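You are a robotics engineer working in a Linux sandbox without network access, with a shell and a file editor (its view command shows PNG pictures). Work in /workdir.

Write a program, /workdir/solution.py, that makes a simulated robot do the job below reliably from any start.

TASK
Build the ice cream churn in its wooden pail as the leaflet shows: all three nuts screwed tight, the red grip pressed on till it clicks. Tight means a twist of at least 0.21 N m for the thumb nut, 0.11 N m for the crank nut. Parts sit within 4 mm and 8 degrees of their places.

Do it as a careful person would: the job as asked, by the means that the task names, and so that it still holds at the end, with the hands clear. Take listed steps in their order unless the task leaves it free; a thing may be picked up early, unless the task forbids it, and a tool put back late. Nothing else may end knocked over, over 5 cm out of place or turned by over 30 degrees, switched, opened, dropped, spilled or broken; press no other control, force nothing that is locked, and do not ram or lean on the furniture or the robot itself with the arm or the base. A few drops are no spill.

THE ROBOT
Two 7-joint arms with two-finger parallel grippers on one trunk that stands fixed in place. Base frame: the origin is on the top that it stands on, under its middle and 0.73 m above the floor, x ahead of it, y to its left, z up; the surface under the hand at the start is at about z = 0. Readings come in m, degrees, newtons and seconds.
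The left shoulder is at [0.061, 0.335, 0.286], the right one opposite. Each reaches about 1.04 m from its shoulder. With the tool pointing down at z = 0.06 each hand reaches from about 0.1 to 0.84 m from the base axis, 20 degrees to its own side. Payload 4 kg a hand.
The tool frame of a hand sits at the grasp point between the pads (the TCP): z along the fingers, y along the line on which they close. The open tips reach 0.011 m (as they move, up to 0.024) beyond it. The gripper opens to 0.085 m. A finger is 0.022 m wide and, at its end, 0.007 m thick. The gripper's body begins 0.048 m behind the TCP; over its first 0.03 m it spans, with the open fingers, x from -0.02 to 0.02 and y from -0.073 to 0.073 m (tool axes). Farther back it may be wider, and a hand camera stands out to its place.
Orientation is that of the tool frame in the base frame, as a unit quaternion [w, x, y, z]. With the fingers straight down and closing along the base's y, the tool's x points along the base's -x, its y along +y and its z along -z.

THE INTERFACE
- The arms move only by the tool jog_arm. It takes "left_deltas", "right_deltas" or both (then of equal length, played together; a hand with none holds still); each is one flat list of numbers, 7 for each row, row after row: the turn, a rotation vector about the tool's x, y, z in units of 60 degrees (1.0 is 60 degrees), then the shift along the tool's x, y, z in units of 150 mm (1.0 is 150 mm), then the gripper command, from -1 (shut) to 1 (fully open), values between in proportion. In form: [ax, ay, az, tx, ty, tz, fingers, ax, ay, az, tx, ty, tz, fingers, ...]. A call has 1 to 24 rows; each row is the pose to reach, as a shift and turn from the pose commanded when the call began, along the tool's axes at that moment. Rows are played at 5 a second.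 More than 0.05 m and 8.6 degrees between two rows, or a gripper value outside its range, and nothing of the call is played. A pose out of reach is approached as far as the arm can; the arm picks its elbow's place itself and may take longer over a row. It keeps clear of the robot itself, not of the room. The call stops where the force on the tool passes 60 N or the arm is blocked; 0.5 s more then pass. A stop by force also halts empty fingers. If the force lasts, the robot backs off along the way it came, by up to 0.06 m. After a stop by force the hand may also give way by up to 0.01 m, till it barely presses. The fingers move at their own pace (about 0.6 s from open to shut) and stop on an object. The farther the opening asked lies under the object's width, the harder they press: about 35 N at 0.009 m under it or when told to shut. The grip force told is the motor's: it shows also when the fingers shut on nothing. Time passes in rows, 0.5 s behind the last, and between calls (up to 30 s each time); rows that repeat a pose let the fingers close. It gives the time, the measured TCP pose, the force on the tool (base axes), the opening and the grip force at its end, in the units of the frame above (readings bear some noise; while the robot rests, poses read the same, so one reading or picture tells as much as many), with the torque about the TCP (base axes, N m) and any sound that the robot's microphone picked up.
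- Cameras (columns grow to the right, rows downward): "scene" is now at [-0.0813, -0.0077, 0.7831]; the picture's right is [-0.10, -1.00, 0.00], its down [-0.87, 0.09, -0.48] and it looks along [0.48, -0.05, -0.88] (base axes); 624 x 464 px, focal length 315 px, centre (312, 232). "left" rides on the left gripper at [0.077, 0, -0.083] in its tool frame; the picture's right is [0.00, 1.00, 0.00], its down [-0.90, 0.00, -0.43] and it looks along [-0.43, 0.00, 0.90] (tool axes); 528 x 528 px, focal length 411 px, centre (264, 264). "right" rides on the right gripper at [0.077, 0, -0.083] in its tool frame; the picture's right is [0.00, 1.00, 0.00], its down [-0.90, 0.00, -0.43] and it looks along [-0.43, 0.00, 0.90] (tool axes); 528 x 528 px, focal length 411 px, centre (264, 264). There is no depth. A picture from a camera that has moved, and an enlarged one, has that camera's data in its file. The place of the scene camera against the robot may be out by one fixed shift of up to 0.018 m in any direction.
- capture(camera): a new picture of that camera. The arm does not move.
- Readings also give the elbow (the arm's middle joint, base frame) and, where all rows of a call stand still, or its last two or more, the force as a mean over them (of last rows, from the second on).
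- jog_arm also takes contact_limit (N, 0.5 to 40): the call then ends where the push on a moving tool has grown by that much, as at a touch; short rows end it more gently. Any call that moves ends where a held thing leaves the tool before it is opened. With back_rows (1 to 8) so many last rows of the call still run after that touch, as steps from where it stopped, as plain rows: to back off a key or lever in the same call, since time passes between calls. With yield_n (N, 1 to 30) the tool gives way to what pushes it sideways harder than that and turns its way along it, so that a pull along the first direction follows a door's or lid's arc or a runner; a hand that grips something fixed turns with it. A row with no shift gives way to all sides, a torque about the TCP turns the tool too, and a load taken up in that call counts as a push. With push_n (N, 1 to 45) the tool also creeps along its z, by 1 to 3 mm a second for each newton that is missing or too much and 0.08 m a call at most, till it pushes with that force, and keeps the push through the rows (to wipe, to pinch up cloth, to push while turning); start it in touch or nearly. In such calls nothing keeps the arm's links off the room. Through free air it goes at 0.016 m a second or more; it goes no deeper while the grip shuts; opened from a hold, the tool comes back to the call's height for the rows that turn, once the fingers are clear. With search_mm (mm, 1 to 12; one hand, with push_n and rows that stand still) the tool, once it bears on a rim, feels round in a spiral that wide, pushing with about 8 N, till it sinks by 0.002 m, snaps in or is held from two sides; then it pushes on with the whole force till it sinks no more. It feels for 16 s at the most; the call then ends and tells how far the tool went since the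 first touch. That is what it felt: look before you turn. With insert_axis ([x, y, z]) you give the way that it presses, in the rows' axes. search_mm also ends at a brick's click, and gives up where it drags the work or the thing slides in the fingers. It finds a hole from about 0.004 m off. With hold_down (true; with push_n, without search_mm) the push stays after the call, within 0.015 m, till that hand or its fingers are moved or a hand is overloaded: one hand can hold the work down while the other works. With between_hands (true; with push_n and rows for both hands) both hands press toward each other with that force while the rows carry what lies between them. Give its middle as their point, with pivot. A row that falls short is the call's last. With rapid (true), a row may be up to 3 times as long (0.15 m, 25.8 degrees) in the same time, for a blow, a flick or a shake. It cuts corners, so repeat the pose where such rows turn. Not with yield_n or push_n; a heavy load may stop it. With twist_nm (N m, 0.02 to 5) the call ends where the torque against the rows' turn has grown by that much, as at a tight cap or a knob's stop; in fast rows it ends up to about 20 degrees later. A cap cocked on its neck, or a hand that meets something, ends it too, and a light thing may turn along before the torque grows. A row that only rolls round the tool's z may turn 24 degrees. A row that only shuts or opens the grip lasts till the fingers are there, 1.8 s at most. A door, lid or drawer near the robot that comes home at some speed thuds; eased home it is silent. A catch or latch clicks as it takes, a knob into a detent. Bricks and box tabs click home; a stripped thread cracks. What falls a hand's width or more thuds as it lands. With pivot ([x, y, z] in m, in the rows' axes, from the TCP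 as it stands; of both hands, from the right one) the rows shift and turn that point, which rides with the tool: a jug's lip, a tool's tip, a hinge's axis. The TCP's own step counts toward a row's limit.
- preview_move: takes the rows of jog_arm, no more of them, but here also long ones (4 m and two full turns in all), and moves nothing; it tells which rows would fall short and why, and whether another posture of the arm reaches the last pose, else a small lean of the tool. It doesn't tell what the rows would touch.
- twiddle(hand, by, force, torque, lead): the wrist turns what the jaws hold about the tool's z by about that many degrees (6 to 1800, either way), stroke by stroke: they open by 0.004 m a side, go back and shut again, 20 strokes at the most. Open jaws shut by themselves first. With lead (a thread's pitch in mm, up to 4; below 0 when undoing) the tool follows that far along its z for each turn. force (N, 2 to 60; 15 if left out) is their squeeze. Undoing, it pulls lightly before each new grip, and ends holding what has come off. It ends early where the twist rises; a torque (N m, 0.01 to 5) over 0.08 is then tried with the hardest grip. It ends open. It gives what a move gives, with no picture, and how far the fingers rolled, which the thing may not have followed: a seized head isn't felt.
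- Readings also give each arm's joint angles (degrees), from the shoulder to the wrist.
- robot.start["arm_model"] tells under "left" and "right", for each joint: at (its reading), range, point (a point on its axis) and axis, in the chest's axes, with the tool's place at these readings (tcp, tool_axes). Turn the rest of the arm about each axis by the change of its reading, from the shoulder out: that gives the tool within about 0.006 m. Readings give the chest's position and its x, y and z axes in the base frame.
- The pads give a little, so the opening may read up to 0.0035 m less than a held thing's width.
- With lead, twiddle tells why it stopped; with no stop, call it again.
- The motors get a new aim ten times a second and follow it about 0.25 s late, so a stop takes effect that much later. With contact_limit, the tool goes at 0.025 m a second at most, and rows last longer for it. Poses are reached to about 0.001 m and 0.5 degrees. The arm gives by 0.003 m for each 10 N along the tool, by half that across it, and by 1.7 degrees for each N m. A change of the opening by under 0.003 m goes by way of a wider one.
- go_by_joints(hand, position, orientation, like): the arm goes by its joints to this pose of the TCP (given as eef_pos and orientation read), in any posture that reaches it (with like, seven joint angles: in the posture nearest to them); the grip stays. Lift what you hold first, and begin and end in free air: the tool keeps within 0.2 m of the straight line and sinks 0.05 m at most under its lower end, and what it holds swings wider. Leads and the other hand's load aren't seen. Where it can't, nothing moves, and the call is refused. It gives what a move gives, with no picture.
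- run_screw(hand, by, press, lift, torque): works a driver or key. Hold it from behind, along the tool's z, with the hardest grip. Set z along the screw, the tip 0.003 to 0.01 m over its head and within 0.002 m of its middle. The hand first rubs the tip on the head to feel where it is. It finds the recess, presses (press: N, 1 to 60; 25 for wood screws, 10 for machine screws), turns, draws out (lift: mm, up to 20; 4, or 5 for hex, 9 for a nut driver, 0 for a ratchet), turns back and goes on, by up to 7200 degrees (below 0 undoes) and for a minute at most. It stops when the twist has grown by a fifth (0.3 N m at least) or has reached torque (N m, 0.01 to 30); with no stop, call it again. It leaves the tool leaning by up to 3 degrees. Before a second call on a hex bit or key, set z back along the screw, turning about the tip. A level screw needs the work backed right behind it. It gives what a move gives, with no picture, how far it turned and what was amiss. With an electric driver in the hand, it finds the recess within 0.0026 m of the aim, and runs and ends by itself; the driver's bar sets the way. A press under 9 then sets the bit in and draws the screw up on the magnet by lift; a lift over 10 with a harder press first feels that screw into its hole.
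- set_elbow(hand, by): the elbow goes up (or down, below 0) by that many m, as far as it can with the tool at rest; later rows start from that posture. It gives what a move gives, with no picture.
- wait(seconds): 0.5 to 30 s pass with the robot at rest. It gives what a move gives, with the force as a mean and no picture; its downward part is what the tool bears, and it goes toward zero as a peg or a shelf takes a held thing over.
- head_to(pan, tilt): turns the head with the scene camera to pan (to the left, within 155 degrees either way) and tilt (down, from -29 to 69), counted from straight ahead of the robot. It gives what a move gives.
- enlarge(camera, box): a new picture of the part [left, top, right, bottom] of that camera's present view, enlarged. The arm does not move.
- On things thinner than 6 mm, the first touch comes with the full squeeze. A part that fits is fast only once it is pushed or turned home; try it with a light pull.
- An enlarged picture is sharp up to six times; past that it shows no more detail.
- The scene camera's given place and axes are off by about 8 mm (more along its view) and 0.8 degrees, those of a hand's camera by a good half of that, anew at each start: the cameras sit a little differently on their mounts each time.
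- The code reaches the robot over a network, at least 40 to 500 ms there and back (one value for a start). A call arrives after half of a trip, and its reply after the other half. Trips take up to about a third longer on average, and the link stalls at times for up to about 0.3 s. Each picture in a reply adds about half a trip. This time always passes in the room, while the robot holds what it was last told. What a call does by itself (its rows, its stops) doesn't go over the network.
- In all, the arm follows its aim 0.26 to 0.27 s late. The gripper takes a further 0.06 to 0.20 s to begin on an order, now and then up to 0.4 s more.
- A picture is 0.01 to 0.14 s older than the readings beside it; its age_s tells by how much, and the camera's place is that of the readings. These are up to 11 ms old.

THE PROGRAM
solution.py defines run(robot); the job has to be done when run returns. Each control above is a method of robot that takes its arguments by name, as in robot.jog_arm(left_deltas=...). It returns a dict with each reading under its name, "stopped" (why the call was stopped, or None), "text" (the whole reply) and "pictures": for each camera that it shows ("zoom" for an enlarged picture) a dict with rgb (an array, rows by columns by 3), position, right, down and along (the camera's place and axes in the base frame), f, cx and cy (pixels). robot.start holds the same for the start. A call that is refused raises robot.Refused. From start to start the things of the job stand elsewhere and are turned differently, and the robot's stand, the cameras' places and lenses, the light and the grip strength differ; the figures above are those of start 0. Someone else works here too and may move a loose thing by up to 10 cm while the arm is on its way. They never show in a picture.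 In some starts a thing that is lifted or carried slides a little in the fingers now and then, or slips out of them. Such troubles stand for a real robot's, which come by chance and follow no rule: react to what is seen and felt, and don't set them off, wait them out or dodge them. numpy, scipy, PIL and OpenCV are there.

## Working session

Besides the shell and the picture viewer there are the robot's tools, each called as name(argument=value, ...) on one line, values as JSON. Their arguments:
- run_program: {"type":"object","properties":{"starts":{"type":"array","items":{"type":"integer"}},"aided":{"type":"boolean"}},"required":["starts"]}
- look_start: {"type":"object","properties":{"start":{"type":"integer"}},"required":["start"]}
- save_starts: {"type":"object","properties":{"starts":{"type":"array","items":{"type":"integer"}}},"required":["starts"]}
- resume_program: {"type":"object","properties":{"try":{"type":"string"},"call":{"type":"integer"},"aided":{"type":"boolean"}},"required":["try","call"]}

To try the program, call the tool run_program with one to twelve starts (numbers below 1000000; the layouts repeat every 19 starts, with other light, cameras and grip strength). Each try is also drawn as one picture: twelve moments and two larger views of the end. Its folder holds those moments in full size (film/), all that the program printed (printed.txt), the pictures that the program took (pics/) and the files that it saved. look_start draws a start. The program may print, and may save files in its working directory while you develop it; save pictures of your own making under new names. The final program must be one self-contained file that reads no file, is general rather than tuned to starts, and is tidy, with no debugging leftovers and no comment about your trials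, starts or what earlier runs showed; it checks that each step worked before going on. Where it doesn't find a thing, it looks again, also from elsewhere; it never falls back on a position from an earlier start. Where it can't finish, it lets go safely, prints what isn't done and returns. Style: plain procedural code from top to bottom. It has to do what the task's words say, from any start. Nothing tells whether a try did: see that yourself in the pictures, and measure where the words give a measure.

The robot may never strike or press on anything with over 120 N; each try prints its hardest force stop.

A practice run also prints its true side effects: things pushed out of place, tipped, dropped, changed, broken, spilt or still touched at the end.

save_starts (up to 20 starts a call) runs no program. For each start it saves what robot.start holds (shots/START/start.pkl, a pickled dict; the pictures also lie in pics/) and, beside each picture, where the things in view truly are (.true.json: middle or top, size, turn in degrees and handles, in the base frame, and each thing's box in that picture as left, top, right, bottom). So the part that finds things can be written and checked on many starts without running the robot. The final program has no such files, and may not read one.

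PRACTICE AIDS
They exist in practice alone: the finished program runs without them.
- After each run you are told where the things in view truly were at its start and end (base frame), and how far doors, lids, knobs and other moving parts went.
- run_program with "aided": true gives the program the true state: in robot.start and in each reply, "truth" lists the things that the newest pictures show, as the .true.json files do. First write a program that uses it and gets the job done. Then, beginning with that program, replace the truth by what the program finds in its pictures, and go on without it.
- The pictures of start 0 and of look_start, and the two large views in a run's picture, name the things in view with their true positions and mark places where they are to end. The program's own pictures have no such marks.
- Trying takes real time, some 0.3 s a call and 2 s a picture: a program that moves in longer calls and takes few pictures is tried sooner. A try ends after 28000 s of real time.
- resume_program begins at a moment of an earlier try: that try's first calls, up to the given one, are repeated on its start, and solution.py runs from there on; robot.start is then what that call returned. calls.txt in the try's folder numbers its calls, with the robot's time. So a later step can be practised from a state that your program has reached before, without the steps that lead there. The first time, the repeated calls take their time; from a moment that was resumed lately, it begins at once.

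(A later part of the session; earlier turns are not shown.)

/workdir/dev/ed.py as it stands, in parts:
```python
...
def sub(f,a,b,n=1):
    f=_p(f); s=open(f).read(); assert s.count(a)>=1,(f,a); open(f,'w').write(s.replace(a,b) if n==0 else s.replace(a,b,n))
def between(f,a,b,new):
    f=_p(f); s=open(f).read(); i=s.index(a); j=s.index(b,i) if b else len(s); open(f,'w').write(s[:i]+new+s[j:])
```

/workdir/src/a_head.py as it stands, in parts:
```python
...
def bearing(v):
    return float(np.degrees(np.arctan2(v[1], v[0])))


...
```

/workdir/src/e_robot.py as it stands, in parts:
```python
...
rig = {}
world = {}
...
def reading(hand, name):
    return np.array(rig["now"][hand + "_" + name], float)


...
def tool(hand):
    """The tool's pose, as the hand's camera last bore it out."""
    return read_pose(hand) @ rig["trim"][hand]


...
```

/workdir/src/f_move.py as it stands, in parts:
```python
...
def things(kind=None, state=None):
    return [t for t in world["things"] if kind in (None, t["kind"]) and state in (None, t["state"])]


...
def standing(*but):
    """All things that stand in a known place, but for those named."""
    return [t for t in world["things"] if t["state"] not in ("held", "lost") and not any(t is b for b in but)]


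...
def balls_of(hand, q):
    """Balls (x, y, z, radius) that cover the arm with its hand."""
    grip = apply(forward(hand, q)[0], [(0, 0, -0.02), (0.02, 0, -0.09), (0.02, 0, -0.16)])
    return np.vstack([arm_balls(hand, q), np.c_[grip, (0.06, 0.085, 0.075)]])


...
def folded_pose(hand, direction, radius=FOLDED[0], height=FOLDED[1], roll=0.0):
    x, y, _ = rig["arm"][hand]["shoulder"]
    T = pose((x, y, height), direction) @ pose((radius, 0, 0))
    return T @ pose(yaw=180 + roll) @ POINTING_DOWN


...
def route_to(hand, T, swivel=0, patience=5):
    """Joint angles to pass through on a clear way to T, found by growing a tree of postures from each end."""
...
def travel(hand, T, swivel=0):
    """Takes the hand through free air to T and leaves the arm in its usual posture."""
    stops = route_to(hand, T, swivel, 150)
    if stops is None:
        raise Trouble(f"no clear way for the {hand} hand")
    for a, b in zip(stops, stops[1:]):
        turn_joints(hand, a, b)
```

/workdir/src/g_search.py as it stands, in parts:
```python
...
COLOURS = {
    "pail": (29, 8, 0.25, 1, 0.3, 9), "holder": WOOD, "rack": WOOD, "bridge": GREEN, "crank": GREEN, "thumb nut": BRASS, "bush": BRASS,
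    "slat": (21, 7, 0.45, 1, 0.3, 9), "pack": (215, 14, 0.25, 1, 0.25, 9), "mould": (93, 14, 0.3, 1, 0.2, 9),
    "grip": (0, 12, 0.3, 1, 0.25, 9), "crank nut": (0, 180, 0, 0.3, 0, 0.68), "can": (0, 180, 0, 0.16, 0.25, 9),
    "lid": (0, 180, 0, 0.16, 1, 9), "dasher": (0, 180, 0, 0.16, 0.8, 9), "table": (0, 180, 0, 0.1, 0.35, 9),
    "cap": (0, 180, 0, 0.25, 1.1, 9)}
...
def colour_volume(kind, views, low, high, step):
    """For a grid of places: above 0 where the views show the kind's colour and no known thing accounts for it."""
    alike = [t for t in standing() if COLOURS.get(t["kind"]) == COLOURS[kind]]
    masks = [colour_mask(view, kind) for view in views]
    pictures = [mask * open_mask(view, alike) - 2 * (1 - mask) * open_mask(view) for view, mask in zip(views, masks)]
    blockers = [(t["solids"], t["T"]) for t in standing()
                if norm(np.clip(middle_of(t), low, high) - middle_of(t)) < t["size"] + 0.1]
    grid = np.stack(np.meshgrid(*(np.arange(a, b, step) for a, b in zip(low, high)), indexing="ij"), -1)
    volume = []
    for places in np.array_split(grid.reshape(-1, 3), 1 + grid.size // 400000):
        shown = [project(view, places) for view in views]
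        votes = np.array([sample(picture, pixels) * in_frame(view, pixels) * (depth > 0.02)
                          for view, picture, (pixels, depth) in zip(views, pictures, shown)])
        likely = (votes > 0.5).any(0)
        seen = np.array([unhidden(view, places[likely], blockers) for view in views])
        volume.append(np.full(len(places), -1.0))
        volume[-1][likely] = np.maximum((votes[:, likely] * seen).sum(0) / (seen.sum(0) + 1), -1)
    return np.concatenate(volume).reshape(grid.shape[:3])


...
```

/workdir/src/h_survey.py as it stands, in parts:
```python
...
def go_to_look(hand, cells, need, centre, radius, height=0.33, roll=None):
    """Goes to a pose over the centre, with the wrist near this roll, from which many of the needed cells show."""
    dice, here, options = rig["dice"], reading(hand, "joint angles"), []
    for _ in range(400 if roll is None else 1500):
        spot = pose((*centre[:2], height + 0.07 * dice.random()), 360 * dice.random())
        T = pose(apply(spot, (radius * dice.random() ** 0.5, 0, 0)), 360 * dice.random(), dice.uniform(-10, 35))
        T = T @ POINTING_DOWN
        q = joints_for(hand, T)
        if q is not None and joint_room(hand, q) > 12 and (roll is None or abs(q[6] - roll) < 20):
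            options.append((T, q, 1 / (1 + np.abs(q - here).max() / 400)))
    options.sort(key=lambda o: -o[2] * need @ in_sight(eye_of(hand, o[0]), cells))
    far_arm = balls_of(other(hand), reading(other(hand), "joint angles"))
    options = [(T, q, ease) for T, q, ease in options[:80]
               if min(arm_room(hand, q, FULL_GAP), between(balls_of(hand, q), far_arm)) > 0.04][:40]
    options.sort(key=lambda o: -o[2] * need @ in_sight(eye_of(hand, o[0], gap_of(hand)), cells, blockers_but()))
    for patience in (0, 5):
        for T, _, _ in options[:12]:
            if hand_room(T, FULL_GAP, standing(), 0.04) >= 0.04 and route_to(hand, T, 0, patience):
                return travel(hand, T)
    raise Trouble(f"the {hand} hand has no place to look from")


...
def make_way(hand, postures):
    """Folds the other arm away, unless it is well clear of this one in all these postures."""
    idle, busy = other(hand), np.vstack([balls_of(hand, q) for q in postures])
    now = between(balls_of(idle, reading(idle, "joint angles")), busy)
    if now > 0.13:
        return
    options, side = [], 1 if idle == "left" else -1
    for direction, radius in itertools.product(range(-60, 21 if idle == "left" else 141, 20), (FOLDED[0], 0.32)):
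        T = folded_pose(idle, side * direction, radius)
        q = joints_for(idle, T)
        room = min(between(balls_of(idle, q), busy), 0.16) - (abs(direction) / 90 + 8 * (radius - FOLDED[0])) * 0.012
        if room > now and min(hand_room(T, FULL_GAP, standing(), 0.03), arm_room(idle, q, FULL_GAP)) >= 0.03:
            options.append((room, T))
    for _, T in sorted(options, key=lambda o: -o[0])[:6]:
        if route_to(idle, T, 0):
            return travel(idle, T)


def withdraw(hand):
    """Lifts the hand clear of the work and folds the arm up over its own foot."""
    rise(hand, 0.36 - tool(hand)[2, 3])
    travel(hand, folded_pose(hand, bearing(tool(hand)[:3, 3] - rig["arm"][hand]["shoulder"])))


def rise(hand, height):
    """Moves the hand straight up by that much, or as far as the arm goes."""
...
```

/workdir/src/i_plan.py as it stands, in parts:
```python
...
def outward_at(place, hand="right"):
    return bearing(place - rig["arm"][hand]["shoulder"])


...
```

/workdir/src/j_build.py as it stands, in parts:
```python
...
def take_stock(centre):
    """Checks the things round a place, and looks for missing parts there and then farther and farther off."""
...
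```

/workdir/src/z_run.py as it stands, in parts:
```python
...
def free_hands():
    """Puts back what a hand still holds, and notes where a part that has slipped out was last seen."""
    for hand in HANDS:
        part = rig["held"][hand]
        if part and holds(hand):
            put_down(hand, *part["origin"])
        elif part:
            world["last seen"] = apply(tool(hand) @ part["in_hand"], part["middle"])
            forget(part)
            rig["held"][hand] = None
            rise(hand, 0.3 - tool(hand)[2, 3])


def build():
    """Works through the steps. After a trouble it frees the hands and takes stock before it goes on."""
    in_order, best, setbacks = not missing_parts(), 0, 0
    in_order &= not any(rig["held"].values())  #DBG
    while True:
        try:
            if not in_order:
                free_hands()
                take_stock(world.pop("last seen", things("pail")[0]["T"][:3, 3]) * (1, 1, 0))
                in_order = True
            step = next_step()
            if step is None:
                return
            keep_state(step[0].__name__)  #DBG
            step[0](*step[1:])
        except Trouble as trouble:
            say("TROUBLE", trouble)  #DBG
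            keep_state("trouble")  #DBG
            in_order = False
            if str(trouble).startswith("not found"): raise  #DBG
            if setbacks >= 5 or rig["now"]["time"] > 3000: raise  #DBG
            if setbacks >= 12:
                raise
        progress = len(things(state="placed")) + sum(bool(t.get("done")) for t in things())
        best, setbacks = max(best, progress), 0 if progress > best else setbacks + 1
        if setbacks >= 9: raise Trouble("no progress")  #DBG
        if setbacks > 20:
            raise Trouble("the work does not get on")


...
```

```bash
cd /workdir; sed -n 330,600p src/j_build.py
```

```text
def is_seated(hand, part):
    """Looks whether the part sits where it is taken to be, and corrects its pose."""
    view = take_close(hand, outline_of(part))
    free = (0.001, 0.001, 0.003, 0.01, 0.01, 0.05 * (part["kind"] in SYMMETRY))
    T, support = fit([view], part["solids"], part["T"], free, (0.004, 0.002, 0.001), blockers_but(part))
    say("  seated v", view["n"], show(inverse(part["T"]) @ T), round(support, 2))  #DBG
    return support > 0.72 and sits_in(part["kind"], T, part["T"]) and refit(part, [view], (0.002, 0.001))


def get_ready(hand, poses, swivels):
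    """Takes the other arm away from these poses of the hand, and sees that the hand's camera is calibrated."""
    postures = [joints_for(hand, T, swivel) for T, swivel in zip(poses, swivels)]
    make_way(hand, postures + [np.mean(postures, axis=0)])
    if hand not in rig["calibrated"]:
        calibrate(hand, np.mean(poses, axis=0)[:3, 3] * (1, 1, 0))


def get_ready_for(plan):
    hand, part, grasp = plan["hand"], plan["part"], plan["grasp"]
    say("PLAN", part["kind"], hand, round(plan["cost"], 1), "at", show(part["T"]), "grasp", show(grasp.hold @ POINTING_DOWN), "to", show(plan["goal"]), *[(round(a["gap"] * 1e3), round(a["top"] * 1e3), round(a["stop"] * 1e3), a["swivel"], round(float(a["cost"]), 1)) for a in (plan["pick"], plan["place"])])  #DBG
    ends = ((part["T"] @ grasp.approach @ plan["pick"]["lead"], plan["pick"]), (plan["goal"] @ grasp.hold, plan["place"]))
    get_ready(hand, *zip(*[(raised(T, h), at["swivel"]) for T, at in ends for h in (at["stop"], at["top"])]))


def place_pail():
    """Leaves the pail where it stands, or slides it a little by its rim if the hand needs more room."""
    pail = things("pail")[0]
    plan = plan_sliding(pail)
    if plan:
        hand, at, G = plan["hand"], plan["pick"], plan["grasp"].hold
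        get_ready_for(plan)
        set_fingers(hand, at["gap"])
        travel(hand, raised(pail["T"] @ G, at["top"]), at["swivel"])
        if not refit(pail, [take(hand)]):
            raise Trouble("the pail is not where it was")
        pail["done"] = True
        if lower(hand, [raised(pail["T"] @ G, at["top"]), pail["T"] @ G]) < 0.003:
            set_fingers(hand, 0)
            jog(hand, [plan["goal"] @ G], step=0.004, turn=2, contact_limit=20)
            set_pose(pail, pose((*apply(tool(hand) @ inverse(G), (0, 0, 0))[:2], 0), yaw_of(tool(hand) @ inverse(G))))
        let_go(hand, at["gap"], at["top"])
        follow_pail(look_closely(hand, outline_of(pail)[::4], False))
    pail["done"] = True


def drag_out(part):
    """Presses the closed fingertips on a part that cannot be gripped where it lies, and draws it into the open."""
    plan = plan_dragging(part)
    if plan is None:
        give_up_place(part, "cannot be reached")
    hand, T, top = plan["hand"], plan["T"], plan["top"]
    say("DRAG", part["kind"], hand, show(T @ POINTING_DOWN), plan["shift"], top)  #DBG
    get_ready(hand, [T, raised(T, top)], [plan["swivel"]] * 2)
    set_fingers(hand, 0)
    travel(hand, raised(T, top), plan["swivel"])
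    if lower(hand, [raised(T, top), raised(T, 0.015)]) < 0.003 and lower(hand, [raised(T, 0.015), raised(T, -0.005)], 3) < 0.012:
        jog(hand, [shifted(aim_of(hand), plan["shift"])], step=0.004, push_n=4, insert_axis=(-T[2, :3]).tolist())
        set_pose(part, shifted(part["T"], plan["shift"]))
    rise(hand, top)
    give_up_place(part, "had to be dragged")


def move_aside(part, depth=0):
    """Stands the part in a free place, or takes a step toward that, or moves what keeps the hand from it."""
    plan = plan_setting_down(part)
    blocker = in_the_way_of(part) if plan is None and depth < 2 else None
    if plan:
        get_ready_for(plan)
        pick_up(plan)
        put_down(plan["hand"], plan["goal"], plan["place"])
    elif blocker:
        move_aside(blocker, depth + 1)
    else:
        drag_out(part)


def seat_next(kind):
    """Takes a loose part of this kind to the next free seat, or does what has to come before that."""
    loose = things(kind, "loose")
    fallen = [t for t in loose if tilt_of(t["T"]) > 10 or t["T"][2, 3] > 0.004 and t["on"] is None]
    urgent = None if fallen else shut_in_by(kind)
    if urgent and urgent["kind"] != kind:
        return move_aside(urgent)
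    parts = fallen or ([urgent] if urgent else loose)
    plan = plan_seating(kind, [t for t in parts if tilt_of(t["T"]) <= 10])
    if plan is None:
        return move_aside(max(parts, key=lambda t: middle_of(t)[2]))
    aside = plan["cost"] > AWKWARD and plan_setting_down(plan["part"])
    after = aside and plan_seating(kind, [dict(plan["part"], T=aside["goal"])])
    if after and max(aside["cost"], after["cost"]) < plan["cost"] - 5:
        return move_aside(plan["part"])
    plan["base pose"] = base_of(kind)["T"].copy()
    get_ready_for(plan)
    pick_up(plan)
    put_in(plan)


# ---------------------------------------------------------------- turning things about their axes


def over(thing, tip, width, roll):
    return hand_over(thing["T"][:3, 3] + UP * tip, width, roll)


def come_over(T, gap):
    """Brings the right hand, opened to gap, to 6 cm over T."""
    q = joints_for("right", raised(T, 0.06))
    if q is None:
        raise Trouble("the right arm does not reach over the pail")
    make_way("right", [q])
    set_fingers("right", gap)
    travel("right", raised(T, 0.06))


def come_round(thing, tip, width, roll):
    """Looks at the thing from above and lowers the open right hand round it."""
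    come_over(over(thing, tip, width, roll), width + 0.013)
    refit(things("pail")[0], [take("right")])
    view = take_close("right", outline_of(thing))
    if not (refit(thing, [view], (0.002, 0.001)) or refit(thing, [view], (0.006, 0.003, 0.001))):
        raise Trouble(f"the {thing['kind']} is not to be seen in its place")
    T = over(thing, tip, width, roll)
    if lower("right", [raised(T, 0.06), T]) > 0.003:
        rise("right", 0.06)
        raise Trouble(f"the hand met something over the {thing['kind']}")


def roll_by(angle, gap=None, turn=23, pause=0, **options):
    """Rolls the right hand clockwise about its own axis, giving way sideways. Returns whether a twist stopped it."""
    T, count = aim_of("right"), int(np.ceil(abs(angle) / turn))
    way = [T] * pause + [T @ pose(yaw=angle * k / count) for k in range(1, count + 1)]
    reply = jog("right", way, gap, turn=24, yield_n=2, **options)
    return "torque grew" in (reply["stopped"] or "")


def find_turn(thing, solids, views, reach=0.004):
    """Finds anew how a thing that spins on its axis is turned."""
    others = blockers_but(thing) + [([s for s in thing["solids"] if s not in solids], thing["T"])]
    T = best_turn(thing["kind"], solids, views, thing["T"], others, reach, 0.15)
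    period = SYMMETRY[thing["kind"]]
    say("  turn", thing["kind"], "v", views[0]["n"], round(wrap(yaw_of(T) - yaw_of(thing["T"]), period)))  #DBG
    set_pose(thing, thing["T"] @ pose(yaw=wrap(yaw_of(T) - yaw_of(thing["T"]), period)))
    refit(thing, views, (0.002, 0.001))


def look_at_drive():
    """Finds how the flats at the top of the dasher are turned."""
    dasher = things("dasher")[0]
    points = apply(dasher["T"], corners_of(DASHER[1]))
    views = look_closely(hand_to_look_at(points[0]), points)
    refit(dasher, views, (0.002, 0.001))
    find_turn(dasher, DASHER[1:2], views, 0.0015)


def offer_slot():
    """Turns the dasher till an empty slot is on the side away from the right arm, and centres it in the can."""
    dasher, can = base_of("slat"), base_of("dasher")
    for _ in range(4):
        place = dasher["T"][:3, 3]
        angle = wrap(bearing(free_seats("slat")[0][:3, 3] - place) - outward_at(place))
        if abs(angle) < 25:
            return
        come_round(dasher, 0.135, 0.0137, -angle / 2)
        set_fingers("right", 0)
        jog("right", [raised(aim_of("right"), 0.002)])
        roll_by(angle)
        set_pose(dasher, pose((*can["T"][:2, 3], place[2]), yaw_of(dasher["T"]) - angle))
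        take("right")
        T = over(dasher, 0.135, 0.0137, angle / 2)
        lower("right", [raised(T, 0.002), raised(T, -0.001)])
        let_go("right", 0.027, 0.06)
        view = take_close("right", outline_of(dasher))
        if not refit(dasher, [view]):
            find_turn(dasher, DASHER[4:], [view])
    raise Trouble("the dasher does not turn")


# For each nut: its width, the height of its foot when tight, the push on it while it runs down, the twist that tells
# that it is down, the twist to end with, and the least that will do where it slips between the pads.
# The dasher spins freely unless it is pressed on its pivot.
Nut = collections.namedtuple("Nut", "width height push snug tight least")
NUTS = {"thumb nut": Nut(0.0296, 0.165, 0, 0.1, 0.27, 0.235), "crank nut": Nut(0.028, 0.1875, 11, 0.08, 0.14, 0.14)}
STROKE = 200


def stroke(nut, push, torque, turn):
    """Grips the nut, turns it till the twist has grown by torque, and lets go. Returns the angle at which it stopped."""
    hand, size = "right", NUTS[nut["kind"]]
    here = aim_of(hand)
    level = pose((*here[:2, 3], size.height + 0.008 + reach_of_tips(size.width)), yaw_of(here @ POINTING_DOWN))
    jog(hand, [level @ POINTING_DOWN], 0, rest=3, yield_n=2)
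    pushing = dict(push_n=push) if push else {}
    if push:
        jog(hand, [], rest=3, **pushing)
    first = aim_of(hand)
    stopped = roll_by(min(STROKE, 18 * turn), turn=turn, twist_nm=torque, **pushing)
    turned = (yaw_of(first) - yaw_of(tool(hand)) + 20) % 360 - 20
    say("  stroke", push, torque, "p", (first[:3, 3] * 1e3).round(1), (tool(hand)[:3, 3] * 1e3).round(1), "turned", round(turned), stopped, "F", reading(hand, "wrist_force"), "Mz", reading(hand, "moment")[2], "q", reading(hand, "joint angles")[[2, 6]].round())  #DBG
    if push and not stopped:
        jog(hand, [raised(aim_of(hand), push * 0.0003)])
    set_fingers(hand, size.width + 0.013)
    roll_by(-turned)
    return turned if stopped else None


def screw(nut):
    """Runs the nut down its thread, then tightens it till it bears the full twist without turning on."""
    size = NUTS[nut["kind"]]
    come_round(nut, size.height + 0.008 - nut["T"][2, 3], size.width, -STROKE / 2)
    for _ in range(16):
        if stroke(nut, size.push, size.snug, 23) is not None:
            break
    push, torque, borne = size.push and size.push + 3, size.tight, 0
    for _ in range(9):
        turned = stroke(nut, push, torque, 4)
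        borne = 0 if turned is None or turned > 40 else borne + (2 if turned < 12 else 1)
        if borne >= 2:
            break
        if turned is None:
            push, torque = push and push + 2, max(0.95 * torque, size.least)
    let_go("right", size.width + 0.013, 0.06)
    refit(things("pail")[0], [take("right")])
    nut["T"] = raised(nut["T"], size.height - nut["T"][2, 3])
    if not (is_seated("right", nut) and borne >= 2):
        raise Trouble(f"the {nut['kind']} does not tighten")
    nut["done"] = True


def align_crank():
    """Spins the crank by its nut, the way that tightens, till it lies along the bridge."""
    crank, nut = things("crank")[0], things("crank nut")[0]
    width = NUTS["crank nut"].width
    for _ in range(4):
        come_over(over(nut, 0.02, width, 0), width + 0.013)
        find_turn(crank, crank["solids"], [take("right")])
        angle = yaw_of(crank["T"]) - yaw_of(things("bridge")[0]["T"])
        if abs(wrap(angle, 180)) < 4:
            crank["done"], world["clicked"] = True, False
            return
        come_round(nut, 0.008, width, -(angle % 180) / 2)
        jog("right", [], 0, rest=3, yield_n=2)
        roll_by(angle % 180)
        set_pose(crank, crank["T"] @ pose(yaw=-(angle % 180)))
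        let_go("right", width + 0.013, 0.06)
    raise Trouble("the crank does not come to lie along the bridge")


def press_grip():
    """Presses on the grip with the closed fingertips till it clicks."""
    grip = things("grip")[0]
    for push in (10, 20, 30):
        if world["clicked"]:
            return
        come_over(over(grip, 0.046, 0, 0), 0)
        refit(grip, [take_close("right", outline_of(grip))], (0.002, 0.001))
        T = over(grip, 0.046, 0, 0)
        lower("right", [raised(T, 0.06), raised(T, -0.008)], push)
        rise("right", 0.06)
    if not world["clicked"]:
        raise Trouble("the grip does not click")
```

```bash
cd /workdir; cat dev/lg dev/tl dev/ed.py; cat dev/t34.py; dev/lg 036_start77 . 200 | tail -20; ls runs/036_start77 | head -40; ls states
```

```text
#!/bin/sh
# lg run [from-pattern] : compact log
sed 's/ypr//; s/np.float64//g; s/; the commanded pose now lies.*//; s/the force on the tool changed by as much as was asked/TOUCH/; s/ (right hand)//; s/{.gap.*//' /workdir/runs/$1/log.txt | tr -s ' ' | awk -v p="${2:-.}" '$0~p{f=1} f' | cut -c1-${3:-170}
#!/bin/sh
# tl run [width] : troubles and recovery only
dev/lg $1 . 400 | awk '/PLAN/{p=$1" "$2" "$3" "$4" "$5" "$6; if ($0 !~ /to \[[^]]*\] \[[^]]*\]/ ) {}; if (t) {print p; t=0}; last=p} /TROUBLE/{print "   after", last; print; t=1} /hint|close |FOUND|SLID| turn /{print}' | sed 's/the right arm was stopped on its way//; s/the left arm was stopped on its way//' | uniq | cut -c1-${2:-125}
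import os
def _p(f): return f if os.path.exists(f) else f'/workdir/src/{f}.py'
def sub(f,a,b,n=1):
    f=_p(f); s=open(f).read(); assert s.count(a)>=1,(f,a); open(f,'w').write(s.replace(a,b) if n==0 else s.replace(a,b,n))
def between(f,a,b,new):
    f=_p(f); s=open(f).read(); i=s.index(a); j=s.index(b,i) if b else len(s); open(f,'w').write(s[:i]+new+s[j:])
"find_all on saved surveys (033..035 or given), compared with truth"
exec(open('/workdir/dev/lib.py').read())
def say(*a): pass
for run in sys.argv[1:]:
    for f in sorted(glob.glob(f'/workdir/runs/{run}/s0*.pkl'))[:1]:
        state_of(run,int(f[-8:-4])); vs=world['views']
    if not vs:
        vs=[v for v in views_of(run) if v['n']<=int(f[-8:-4])]
        for v in vs: v['pose']=v['given']@rig['mount'][v['camera']]
    for v in vs: v['rgb']=cv2.imdecode(v['rgb'],1) if v['rgb'].ndim<3 else v['rgb']
    c=things('pail')[0]['T'][:3,3]; world['things']=things('pail'); TEST['props']=[]; t0=time.time()
    find_all(vs,c,0.56); tr=truth_of(int(run.split('start')[1]))
    false=[(t['kind'],t['T'][:2,3].round(3)) for t in world['things'] if t['kind'] in PARTS and not any(t['kind']==k and apart(t['T'],T)<0.012 for k,T in tr)]
    print(run,'missing',missing_parts(),'false?',false,{k:len(things(k)) for k in ('holder','rack','mould')},round(time.time()-t0),flush=True)
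[12 33s] mount right [-0.81 -0.31 -3.95] [-0.044 -0.11 0.38 ] 594 0.00019
[18 59s] turn pail v 14 0
[18 59s] refit pail v 14 [0.43 0.23] -0.1 sup 0.86 seen 0.97
[27 85s] leg right [-8. 2. -0. 88. -8. 84. 55.] [ 1. 2. 10. 88. -9. 84. 56.]
[30 89s] mount right [-0.71 -0.63 -2.61] [-0.068 -0.126 0.368] 1399 0.00027
[30 89s] mount change right [0.16 0.43 0.09] [ 0.079 -0.023 -0.025] 91 0.9
[30 89s] leaflet [ 0.5437 -0.1014] 0.0 0.398 291
[30 89s] STATE survey
calls.txt
film
film.png
log.txt
pics
printed.txt
s0030.pkl
solution.py
v0004.pkl
v0006.pkl
v0008.pkl
v0010.pkl
v0012.pkl
v0014.pkl
v0016.pkl
v0018.pkl
v0020.pkl
v0022.pkl
v0024.pkl
v0026.pkl
v0028.pkl
v0030.pkl
0.pkl
1.pkl
10.pkl
11.pkl
12.pkl
14.pkl
15.pkl
16.pkl
17.pkl
18.pkl
2.pkl
3.pkl
4.pkl
5.pkl
6.pkl
7.pkl
8.pkl
9.pkl
```

```bash
cd /workdir; cat dev/lib.py dev/build.py dev/mk.py dev/xr.py; free -m; df -h /workdir | tail -1
```

```text
import pickle,sys,glob,json,time,os
import numpy as np
for f in sorted(glob.glob('/workdir/src/*.py')): exec(compile(open(f).read(),f,'exec'))
sys.path.insert(0,'/workdir/dev')
from mont import mont
def say(*a): print(*a)
def load(f):
    v=pickle.load(open(f,'rb'))
    if v['rgb'].ndim<3: v['rgb']=cv2.imdecode(v['rgb'],1)
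    return v
def views_of(d): return [load(f) for f in sorted(glob.glob(f'/workdir/runs/{d}/v*.pkl'))]
NAMES={'churn pail':'pail','freezer pack':'pack','scraper slat':'slat','churn can':'can','churn dasher':'dasher','can lid':'lid','churn bridge':'bridge','bearing bush':'bush','churn crank':'crank','thumb nut':'thumb nut','crank nut':'crank nut','crank grip':'grip'}
def truth_of(s):
    out={}
    for d in glob.glob('/workdir/shots/*'):
        if int(d.split('/')[-1])%19!=s%19: continue
        for f in glob.glob(d+'/pics/*.true.json'):
            for t in json.load(open(f))['things']:
                if t['name'] in NAMES:
                    k=NAMES[t['name']]; T=pose((*t['centre'][:2],t['foot_top_z'][0]),t['yaw'])
                    if k=='crank': T=T@pose((-0.0297,0,0))
                    out[(k,tuple(t['centre']))]=(k,T)
    return list(out.values())
def start_of(s):
    class R: start=pickle.load(open(f'/workdir/shots/{s%19}/start.pkl','rb')); Refused=RuntimeError
    connect(R); return R
def show(T): return f"{(T[:3,3]*1e3).round(1)} ypr {Rotation.from_matrix(T[:3,:3]).as_euler('ZYX',degrees=True).round(1)}"
def overlay(view,items,blockers=(),spacing=0.002,scale=1,colour=(255,0,255)):
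    im=cv2.resize(view['rgb'],None,fx=scale,fy=scale,interpolation=cv2.INTER_CUBIC).copy()
    for solids,T in items:
        P,_=visible_edges(view,solids,T,blockers,spacing)
        for u in project(view,apply(T,P))[0]: cv2.circle(im,tuple(int(round(x)) for x in (u+0.5)*scale-0.5),0,colour,-1)
    return im
def state_of(run,n=None):
    s=int(run.split('start')[1]); start_of(s)
    f=sorted(glob.glob(f'/workdir/runs/{run}/s0*.pkl'))[-1] if n is None else f'/workdir/runs/{run}/s{n:04d}.pkl'
    r,w=pickle.load(open(f,'rb')); rig.update(r); world.update(w)
def view_of(run,n,things_too=True):
    v=load(f'/workdir/runs/{run}/v{n:04d}.pkl')
    if things_too: world['things']=[new_thing(k,T,s,so) for k,s,T,so in v['things']]
    rig['now']=v['now']; return v
"""build.py [extra.py] : debug build (extra replaces z_run); build.py final : stripped build"""
import sys,glob
arg=sys.argv[1] if len(sys.argv)>1 else None
fs=sorted(glob.glob('/workdir/src/*.py'))
txt=''.join(open(f).read() for f in fs)
if arg=='final':
    txt='\n'.join(l for l in txt.split('\n') if not l.rstrip().endswith('#DBG')).rstrip()+'\n'
elif arg: txt+='\n\n'+open(arg).read()
open('/workdir/solution.py','w').write(txt)
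compile(txt,'solution.py','exec'); print(len(txt.split('\n')),'lines')
"mk.py RUN:N ... : build a solution that resumes at whichever of these states matches, and goes on with the job"
import sys,os
L=[(a.split(':')[0],int(a.split(':')[1])) for a in sys.argv[1:]]
open('/workdir/dev/x_auto.py','w').write(open('/workdir/dev/xr.py').read()+f'''
def run(robot):
    L={L!r}
    def off(e):
        now=pickle.load(open(f'/workdir/runs/{{e[0]}}/s{{e[1]:04d}}.pkl','rb'))[0]['now']
        return sum(np.abs(np.array(now[h+'_joint angles'])-robot.start[h+'_joint angles']).sum() for h in HANDS)
    r,n=min(L,key=off); resume(robot,r,n); say('RESUMED',r,n)
    TEST['t0']=rig['now']['time']
    try:
        build(); print('The churn is built.')
    except Trouble as trouble:
        print(f"Not finished ({{trouble}}):", ", ".join(left_to_do()))
    clear_hands(); say('END')
''')
os.system('python3 /workdir/dev/build.py /workdir/dev/x_auto.py')
def resume(robot,run,n):
    now=robot.start
    class R: start=pickle.load(open(f"/workdir/shots/{int(run.split('start')[1])%19}/start.pkl",'rb'))
    connect(R); r,w=pickle.load(open(f'/workdir/runs/{run}/s{n:04d}.pkl','rb')); rig.update(r); world.update(w); world.setdefault('clicked',False); rig['robot']=robot
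    if 'lens' not in r:
        v=pickle.load(open(sorted(__import__('glob').glob(f'/workdir/runs/{run}/v*.pkl'))[0],'rb')) if 0 else None
    for h in HANDS:
        import glob,json
        for f in sorted(glob.glob(f'/workdir/runs/{run}/v*.pkl')):
            v=pickle.load(open(f,'rb'))
            if v['camera']==h: rig['lens'][h]['f']=v['f']/v['zoom']; break
    if 'left_eef_pos' in now: rig['now']=now
    if not world['views']:
        import glob
        for f in glob.glob(f"/workdir/runs/{run}/survey.pkl")+sorted(glob.glob(f"/workdir/runs/*_start{run.split('start')[1]}/s*.pkl")):
            w=pickle.load(open(f,'rb'))[1]
            if w['views']: world['views']=w['views']; break
    for v in world['views']:
        if v['rgb'].ndim<3: v['rgb']=cv2.imdecode(v['rgb'],1)
def st(msg,h='right'):
    T=tool(h); say(msg,'p',(T[:3,3]*1e3).round(1),'tilt',round(180-tilt_of(T),1),'gap',round(gap_of(h)*1e3,1),'F',rig['now'].get(h+'_mean force',reading(h,'wrist_force')),'M',reading(h,'moment'),'q',reading(h,'joint angles').round())
               total        used        free      shared  buff/cache   available
Mem:            3984         272        3767          13         138        3712
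Swap:              0           0           0
/dev/vda        252G  3.7G   78G   5% /
```

```bash
cd /workdir; cat > /tmp/e.py <<'EOF'
exec(open('/workdir/dev/ed.py').read())
sub('h_survey','''    now = between(balls_of(idle, reading(idle, "joint angles")), busy)
    if now > 0.13:
        return
''','''    parked = balls_of(idle, reading(idle, "joint angles"))
    now = between(parked, busy)
    if now > 0.13:
        return
''')
sub('h_survey','''    for _, T in sorted(options, key=lambda o: -o[0])[:6]:
        if route_to(idle, T, 0):
''','''    if options and between(parked, balls_of(hand, reading(hand, "joint angles"))) < 0.13:
        withdraw(hand)
    for _, T in sorted(options, key=lambda o: -o[0])[:6]:
        if route_to(idle, T, 0):
''')
sub('h_survey','''    travel(hand, folded_pose(hand, bearing(tool(hand)[:3, 3] - rig["arm"][hand]["shoulder"])))''',
'''    travel(hand, folded_pose(hand, np.clip(outward_at(tool(hand)[:3, 3], hand), -45, 45)))''')
sub('h_survey','''    for patience in (0, 5):
        for T, _, _ in options[:12]:''','''    for patience, count in ((0, 12), (5, 12), (150, 3)):
        for T, _, _ in options[:count]:''')
sub('z_run','''            rig["held"][hand] = None
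            rise(hand, 0.3 - tool(hand)[2, 3])
''','''            rig["held"][hand] = None
        rise(hand, 0.3 - tool(hand)[2, 3])
''')
sub('z_run','''                take_stock(world.pop("last seen", things("pail")[0]["T"][:3, 3]) * (1, 1, 0))
                in_order = True
''','''                take_stock(world.get("last seen", things("pail")[0]["T"][:3, 3]) * (1, 1, 0))
                world.pop("last seen", None)
                in_order = True
''')
sub('g_search','''    alike = [t for t in standing() if COLOURS.get(t["kind"]) == COLOURS[kind]]''','''    alike = [t for t in standing() if COLOURS.get(t["kind"]) == COLOURS[kind] or t["kind"] == "leaflet"]''')
EOF
python3 /tmp/e.py; python3 dev/build.py; grep -n "def free_hands" -A16 src/z_run.py
```

```text
2527 lines
29:def free_hands():
30-    """Puts back what a hand still holds, and notes where a part that has slipped out was last seen."""
31-    for hand in HANDS:
32-        part = rig["held"][hand]
33-        if part and holds(hand):
34-            put_down(hand, *part["origin"])
35-        elif part:
36-            world["last seen"] = apply(tool(hand) @ part["in_hand"], part["middle"])
37-            forget(part)
38-            rig["held"][hand] = None
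39-        rise(hand, 0.3 - tool(hand)[2, 3])
40-
41-
42-def build():
43-    """Works through the steps. After a trouble it frees the hands and takes stock before it goes on."""
44-    in_order, best, setbacks = not missing_parts(), 0, 0
45-    in_order &= not any(rig["held"].values())  #DBG
```

run_program(starts=[77,80,82,83,84,85,99], aided=true)

```text
start 77: the program ran to its end; ended at 1983 s after 720 calls; force stops 0; side effects: none; picture: runs/039_start77/film.png
truly, at the start (base frame, m): churn pail middle [0.336, -0.101, 0.089], turned -90.0 degrees; freezer pack middle [0.483, -0.026, 0.048], turned -94.0 degrees; freezer pack middle [0.475, -0.079, 0.048], turned -173.0 degrees; freezer pack middle [0.479, 0.043, 0.048], turned 42.0 degrees; freezer pack middle [0.494, -0.155, 0.048], turned -140.0 degrees; freezer pack middle [0.502, -0.43, 0.048], turned 136.0 degrees; freezer pack middle [0.49, -0.228, 0.048], turned -69.0 degrees; scraper slat middle [0.37, 0.283, 0.054], turned -22.0 degrees; scraper slat middle [0.355, 0.246, 0.054], turned -22.0 degrees; churn can middle [0.28, 0.132, 0.054], turned -160.0 degrees; churn dasher middle [0.515, 0.197, 0.093], turned -44.0 degrees; can lid middle [0.309, -0.384, 0.014], turned -96.0 degrees; churn bridge middle [0.335, -0.26, 0.008], turned 3.0 degrees; bearing bush middle [0.412, 0.091, 0.01], turned 124.0 degrees; churn crank middle [0.187, -0.355, 0.023], turned -47.0 degrees; thumb nut middle [0.165, 0.016, 0.009], turned -171.0 degrees
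truly, at the end (base frame, m): churn pail middle [0.335, -0.101, 0.089], turned -90.0 degrees; freezer pack middle [0.304, -0.044, 0.06], turned -151.0 degrees; freezer pack middle [0.4, -0.101, 0.06], turned -89.0 degrees; freezer pack middle [0.302, -0.156, 0.06], turned -31.0 degrees; freezer pack middle [0.27, -0.1, 0.06], turned -91.0 degrees; freezer pack middle [0.368, -0.157, 0.06], turned -152.0 degrees; freezer pack middle [0.368, -0.046, 0.06], turned -30.0 degrees; scraper slat middle [0.335, -0.13, 0.066], turned -90.0 degrees; scraper slat middle [0.336, -0.068, 0.066], turned 90.0 degrees; churn can middle [0.336, -0.1, 0.066], turned -173.0 degrees; churn dasher middle [0.335, -0.099, 0.109], turned -90.0 degrees; can lid middle [0.335, -0.1, 0.126], turned -42.0 degrees; churn bridge middle [0.335, -0.1, 0.158], turned 89.0 degrees; bearing bush middle [0.334, -0.1, 0.163], turned 137.0 degrees; churn crank middle [0.334, -0.129, 0.194], turned -90.0 degrees; thumb nut middle [0.334, -0.202, 0.174], turned 157.0 degrees
The churn is built.

start 80: the program ran to its end; ended at 1521 s after 608 calls; force stops 0; side effects: none; picture: runs/039_start80/film.png
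truly, at the start (base frame, m): churn pail middle [0.189, -0.055, 0.089], turned 8.0 degrees; freezer pack middle [0.347, -0.044, 0.048], turned 108.0 degrees; freezer pack middle [0.405, 0.02, 0.048], turned -122.0 degrees; freezer pack middle [0.361, -0.128, 0.048], turned 5.0 degrees; freezer pack middle [0.424, -0.14, 0.048], turned 123.0 degrees; freezer pack middle [0.464, -0.029, 0.048], turned -69.0 degrees; freezer pack middle [0.559, 0.242, 0.048], turned 20.0 degrees; scraper slat middle [0.397, 0.289, 0.054], turned -22.0 degrees; scraper slat middle [0.382, 0.252, 0.054], turned -22.0 degrees; churn can middle [0.22, 0.138, 0.054], turned 91.0 degrees; churn dasher middle [0.41, 0.141, 0.093], turned -70.0 degrees; can lid middle [0.338, -0.346, 0.014], turned -73.0 degrees; churn bridge middle [0.284, -0.217, 0.008], turned -1.0 degrees; bearing bush middle [0.147, 0.365, 0.01], turned 176.0 degrees; thumb nut middle [0.313, 0.146, 0.009], turned 179.0 degrees; thumb nut middle [0.005, 0.107, 0.009], turned -6.0 degrees
truly, at the end (base frame, m): churn pail middle [0.19, -0.058, 0.089], turned 7.0 degrees; freezer pack middle [0.182, 0.007, 0.06], turned -174.0 degrees; freezer pack middle [0.139, -0.097, 0.06], turned -52.0 degrees; freezer pack middle [0.198, -0.122, 0.06], turned 7.0 degrees; freezer pack middle [0.13, -0.032, 0.06], turned -113.0 degrees; freezer pack middle [0.25, -0.084, 0.06], turned -113.0 degrees; freezer pack middle [0.243, -0.018, 0.06], turned -54.0 degrees; scraper slat middle [0.22, -0.054, 0.066], turned -174.0 degrees; scraper slat middle [0.158, -0.061, 0.066], turned -174.0 degrees; churn can middle [0.19, -0.057, 0.066], turned 53.0 degrees; churn dasher middle [0.189, -0.057, 0.109], turned 6.0 degrees; can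 lid middle [0.19, -0.057, 0.126], turned -10.0 degrees; churn bridge middle [0.19, -0.058, 0.158], turned 7.0 degrees; bearing bush middle [0.19, -0.057, 0.163], turned -97.0 degrees; churn crank middle [0.22, -0.054, 0.195], turned 6.0 degrees; thumb nut middle [0.09, -0.071, 0.174], turned -179.0 degrees
The churn is built.

start 82: the program ran to its end; ended at 2023 s after 666 calls; force stops 0; side effects: none; picture: runs/039_start82/film.png
truly, at the start (base frame, m): churn pail middle [0.33, -0.3, 0.089], turned -90.0 degrees; freezer pack middle [0.515, -0.13, 0.048], turned 93.0 degrees; freezer pack middle [0.465, -0.403, 0.048], turned -158.0 degrees; freezer pack middle [0.288, -0.559, 0.048], turned 28.0 degrees; freezer pack middle [0.491, -0.212, 0.048], turned -87.0 degrees; freezer pack middle [0.485, -0.279, 0.048], turned -82.0 degrees; freezer pack middle [0.448, -0.183, 0.048], turned -79.0 degrees; scraper slat middle [0.424, 0.033, 0.054], turned 13.0 degrees; scraper slat middle [0.433, -0.006, 0.054], turned 13.0 degrees; churn can middle [0.305, -0.08, 0.054], turned 151.0 degrees; churn dasher middle [0.574, 0.004, 0.093], turned -56.0 degrees; can lid middle [0.479, -0.612, 0.014], turned 54.0 degrees; churn bridge middle [0.302, -0.462, 0.008], turned -7.0 degrees; bearing bush middle [0.131, -0.037, 0.01], turned -111.0 degrees; churn crank middle [0.163, -0.325, 0.023], turned -141.0 degrees; thumb nut middle [0.408, -0.089, 0.009], turned 145.0 degrees
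truly, at the end (base frame, m): churn pail middle [0.33, -0.3, 0.089], turned -90.0 degrees; freezer pack middle [0.298, -0.243, 0.06], turned 30.0 degrees; freezer pack middle [0.297, -0.357, 0.06], turned 150.0 degrees; freezer pack middle [0.265, -0.299, 0.06], turned 90.0 degrees; freezer pack middle [0.396, -0.3, 0.06], turned -91.0 degrees; freezer pack middle [0.363, -0.356, 0.06], turned 30.0 degrees; freezer pack middle [0.364, -0.243, 0.06], turned 150.0 degrees; churn can middle [0.331, -0.299, 0.066], turned 166.0 degrees; can lid middle [0.33, -0.299, 0.126], turned 89.0 degrees; churn bridge middle [0.331, -0.3, 0.158], turned 90.0 degrees; bearing bush middle [0.33, -0.299, 0.163], turned -107.0 degrees; churn crank middle [0.331, -0.329, 0.194], turned -87.0 degrees; thumb nut middle [0.33, -0.401, 0.174], turned 79.0 degrees; thumb nut middle [0.33, -0.199, 0.174], turned -9.0 degrees; crank nut middle [0.33, -0.298, 0.199], turned -144.0 degrees; crank grip middle [0.333, -0.361, 0.203], turned 22.0 degrees
The churn is built.

start 83: the program ran to its end; ended at 946 s after 303 calls; force stops 0; side effects: none; picture: runs/039_start83/film.png
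truly, at the start (base frame, m): churn pail middle [0.23, -0.4, 0.089], turned -90.0 degrees; freezer pack middle [0.395, -0.412, 0.048], turned -30.0 degrees; freezer pack middle [0.059, -0.434, 0.048], turned 165.0 degrees; freezer pack middle [0.372, -0.347, 0.048], turned -89.0 degrees; freezer pack middle [0.267, -0.186, 0.048], turned -101.0 degrees; freezer pack middle [0.364, -0.488, 0.048], turned -95.0 degrees; scraper slat middle [0.263, -0.051, 0.054], turned 8.0 degrees; scraper slat middle [0.269, -0.091, 0.054], turned 8.0 degrees; churn can middle [0.085, -0.193, 0.054], turned 169.0 degrees; churn dasher middle [0.366, -0.212, 0.093], turned -95.0 degrees; can lid middle [0.074, -0.614, 0.014], turned 59.0 degrees; churn bridge middle [0.31, -0.566, 0.008], turned 9.0 degrees; bearing bush middle [0.37, -0.079, 0.01], turned -108.0 degrees; thumb nut middle [-0.013, -0.189, 0.009], turned 106.0 degrees; thumb nut middle [0.013, -0.099, 0.009], turned 168.0 degrees; crank nut middle [0.25, -0.762, 0.012], turned -36.0 degrees
truly, at the end (base frame, m): churn pail middle [0.23, -0.4, 0.089], turned -90.0 degrees; freezer pack middle [0.198, -0.344, 0.06], turned 31.0 degrees; freezer pack middle [0.198, -0.456, 0.06], turned -29.0 degrees; freezer pack middle [0.165, -0.4, 0.06], turned -90.0 degrees; freezer pack middle [0.296, -0.4, 0.06], turned -90.0 degrees; freezer pack middle [0.262, -0.344, 0.06], turned 150.0 degrees; freezer pack middle [0.262, -0.457, 0.06], turned 29.0 degrees; scraper slat middle [0.263, -0.051, 0.054], turned 8.0 degrees; scraper slat middle [0.269, -0.091, 0.054], turned 8.0 degrees; churn can middle [0.29, -0.242, 0.048], turned -112.0 degrees; churn dasher middle [0.392, -0.217, 0.093], turned -89.0 degrees; can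 lid middle [0.074, -0.614, 0.014], turned 59.0 degrees; churn bridge middle [0.31, -0.566, 0.008], turned 9.0 degrees; bearing bush middle [0.37, -0.079, 0.01], turned -108.0 degrees; thumb nut middle [-0.013, -0.189, 0.009], turned 106.0 degrees; thumb nut middle [0.013, -0.099, 0.009], turned 168.0 degrees
Not finished (the can had to be dragged): can not in place, dasher not in place, slat not in place, lid not in place, bridge not in place, thumb nut not in place, bush not in place, crank not in place, crank nut not in place, grip not in place, thumb nut not tight, crank nut not tight, grip not pressed on

start 84: the program ran to its end; ended at 1747 s after 696 calls; force stops 0; side effects: none; picture: runs/039_start84/film.png
truly, at the start (base frame, m): churn pail middle [0.341, -0.41, 0.089], turned -91.0 degrees; freezer pack middle [0.303, -0.033, 0.048], turned 108.0 degrees; freezer pack middle [0.481, -0.455, 0.048], turned -105.0 degrees; freezer pack middle [0.216, -0.437, 0.048], turned -92.0 degrees; freezer pack middle [0.498, -0.059, 0.048], turned -49.0 degrees; freezer pack middle [0.156, -0.478, 0.048], turned 12.0 degrees; freezer pack middle [0.485, -0.356, 0.048], turned 96.0 degrees; scraper slat middle [0.392, -0.097, 0.054], turned 24.0 degrees; scraper slat middle [0.408, -0.133, 0.054], turned 24.0 degrees; churn can middle [0.286, -0.18, 0.054], turned 170.0 degrees; churn dasher middle [0.44, -0.225, 0.093], turned -92.0 degrees; can lid middle [0.498, -0.74, 0.014], turned 49.0 degrees; churn bridge middle [0.178, -0.647, 0.008], turned 175.0 degrees; bearing bush middle [0.145, -0.05, 0.01], turned -168.0 degrees; churn crank middle [0.164, -0.745, 0.023], turned -100.0 degrees; thumb nut middle [0.128, -0.229,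 0.009], turned -133.0 degrees
truly, at the end (base frame, m): churn pail middle [0.339, -0.41, 0.089], turned -91.0 degrees; freezer pack middle [0.307, -0.353, 0.06], turned 29.0 degrees; freezer pack middle [0.274, -0.409, 0.06], turned -91.0 degrees; freezer pack middle [0.37, -0.466, 0.06], turned 30.0 degrees; freezer pack middle [0.372, -0.353, 0.06], turned -30.0 degrees; freezer pack middle [0.405, -0.411, 0.06], turned 89.0 degrees; freezer pack middle [0.306, -0.465, 0.06], turned 149.0 degrees; churn can middle [0.339, -0.409, 0.066], turned 123.0 degrees; can lid middle [0.34, -0.409, 0.126], turned 77.0 degrees; churn bridge middle [0.339, -0.41, 0.158], turned 89.0 degrees; bearing bush middle [0.34, -0.409, 0.163], turned 164.0 degrees; churn crank middle [0.34, -0.439, 0.195], turned -90.0 degrees; thumb nut middle [0.337, -0.511, 0.174], turned 120.0 degrees; thumb nut middle [0.34, -0.309, 0.174], turned -141.0 degrees; crank nut middle [0.34, -0.408, 0.199], turned -35.0 degrees; crank grip middle [0.34, -0.471, 0.203], turned -91.0 degrees
The churn is built.

start 85: the program ran to its end; ended at 932 s after 329 calls; force stops 0; side effects: none; picture: runs/039_start85/film.png
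truly, at the start (base frame, m): churn pail middle [0.333, -0.206, 0.089], turned -88.0 degrees; freezer pack middle [0.488, -0.118, 0.048], turned -124.0 degrees; freezer pack middle [0.502, 0.064, 0.048], turned -136.0 degrees; freezer pack middle [0.198, -0.267, 0.048], turned 49.0 degrees; freezer pack middle [0.488, -0.205, 0.048], turned -51.0 degrees; freezer pack middle [0.626, -0.392, 0.048], turned -152.0 degrees; freezer pack middle [0.605, -0.482, 0.048], turned -32.0 degrees; scraper slat middle [0.431, 0.148, 0.054], turned -4.0 degrees; scraper slat middle [0.428, 0.108, 0.054], turned -4.0 degrees; churn can middle [0.342, -0.004, 0.054], turned -85.0 degrees; churn dasher middle [0.465, -0.025, 0.093], turned -90.0 degrees; can lid middle [0.437, -0.53, 0.014], turned -176.0 degrees; churn bridge middle [0.288, -0.382, 0.008], turned -2.0 degrees; bearing bush middle [0.279, 0.103, 0.01], turned -101.0 degrees; churn crank middle [0.258, -0.536, 0.023], turned -99.0 degrees; thumb nut middle [0.183, 0.064, 0.009], turned -84.0 degrees
truly, at the end (base frame, m): churn pail middle [0.331, -0.205, 0.089], turned -88.0 degrees; freezer pack middle [0.3, -0.263, 0.06], turned 152.0 degrees; freezer pack middle [0.267, -0.207, 0.06], turned -89.0 degrees; freezer pack middle [0.363, -0.147, 0.06], turned -28.0 degrees; freezer pack middle [0.298, -0.15, 0.06], turned 32.0 degrees; freezer pack middle [0.397, -0.202, 0.06], turned 92.0 degrees; freezer pack middle [0.366, -0.26, 0.06], turned 33.0 degrees; scraper slat middle [0.431, 0.148, 0.054], turned -4.0 degrees; scraper slat middle [0.428, 0.108, 0.054], turned -4.0 degrees; churn can middle [0.521, -0.385, 0.071], turned 19.0 degrees; churn dasher middle [0.489, -0.042, 0.093], turned -43.0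 degrees; can lid middle [0.437, -0.53, 0.014], turned -176.0 degrees; churn bridge middle [0.288, -0.382, 0.008], turned -2.0 degrees; bearing bush middle [0.279, 0.103, 0.01], turned -101.0 degrees; churn crank middle [0.258, -0.536, 0.023], turned -99.0 degrees; thumb nut middle [0.183, 0.064, 0.009], turned -84.0 degrees
Not finished (the can is not where it was): can not in place, dasher not in place, slat not in place, lid not in place, bridge not in place, thumb nut not in place, bush not in place, crank not in place, crank nut not in place, grip not in place, thumb nut not tight, crank nut not tight, grip not pressed on

start 99: the program ran to its end; ended at 1647 s after 668 calls; force stops 0; side effects: none; picture: runs/039_start99/film.png
truly, at the start (base frame, m): churn pail middle [0.189, -0.055, 0.089], turned 8.0 degrees; freezer pack middle [0.347, -0.044, 0.048], turned 108.0 degrees; freezer pack middle [0.405, 0.02, 0.048], turned -122.0 degrees; freezer pack middle [0.361, -0.128, 0.048], turned 5.0 degrees; freezer pack middle [0.424, -0.14, 0.048], turned 123.0 degrees; freezer pack middle [0.464, -0.029, 0.048], turned -69.0 degrees; freezer pack middle [0.559, 0.242, 0.048], turned 20.0 degrees; scraper slat middle [0.397, 0.289, 0.054], turned -22.0 degrees; scraper slat middle [0.382, 0.252, 0.054], turned -22.0 degrees; churn can middle [0.22, 0.138, 0.054], turned 91.0 degrees; churn dasher middle [0.41, 0.141, 0.093], turned -70.0 degrees; can lid middle [0.338, -0.346, 0.014], turned -73.0 degrees; churn bridge middle [0.284, -0.217, 0.008], turned -1.0 degrees; bearing bush middle [0.147, 0.365, 0.01], turned 176.0 degrees; thumb nut middle [0.005, 0.107, 0.009], turned -6.0 degrees; crank nut middle [0.237, -0.368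, 0.012], turned 34.0 degrees
truly, at the end (base frame, m): churn pail middle [0.187, -0.057, 0.089], turned 8.0 degrees; freezer pack middle [0.24, -0.017, 0.06], turned -52.0 degrees; freezer pack middle [0.136, -0.097, 0.06], turned -51.0 degrees; freezer pack middle [0.196, -0.121, 0.06], turned 10.0 degrees; freezer pack middle [0.128, -0.032, 0.06], turned -112.0 degrees; freezer pack middle [0.247, -0.082, 0.06], turned -111.0 degrees; freezer pack middle [0.179, 0.009, 0.06], turned 8.0 degrees; churn can middle [0.187, -0.056, 0.066], turned 55.0 degrees; can lid middle [0.187, -0.057, 0.126], turned -8.0 degrees; churn bridge middle [0.188, -0.057, 0.158], turned 8.0 degrees; bearing bush middle [0.187, -0.057, 0.163], turned -98.0 degrees; churn crank middle [0.217, -0.053, 0.194], turned 8.0 degrees; thumb nut middle [0.087, -0.07, 0.174], turned 179.0 degrees; thumb nut middle [0.287, -0.043, 0.174], turned -147.0 degrees; crank nut middle [0.187, -0.057, 0.2], turned 64.0 degrees; crank grip middle [0.249, -0.049, 0.203], turned 96.0 degrees
The churn is built.
```

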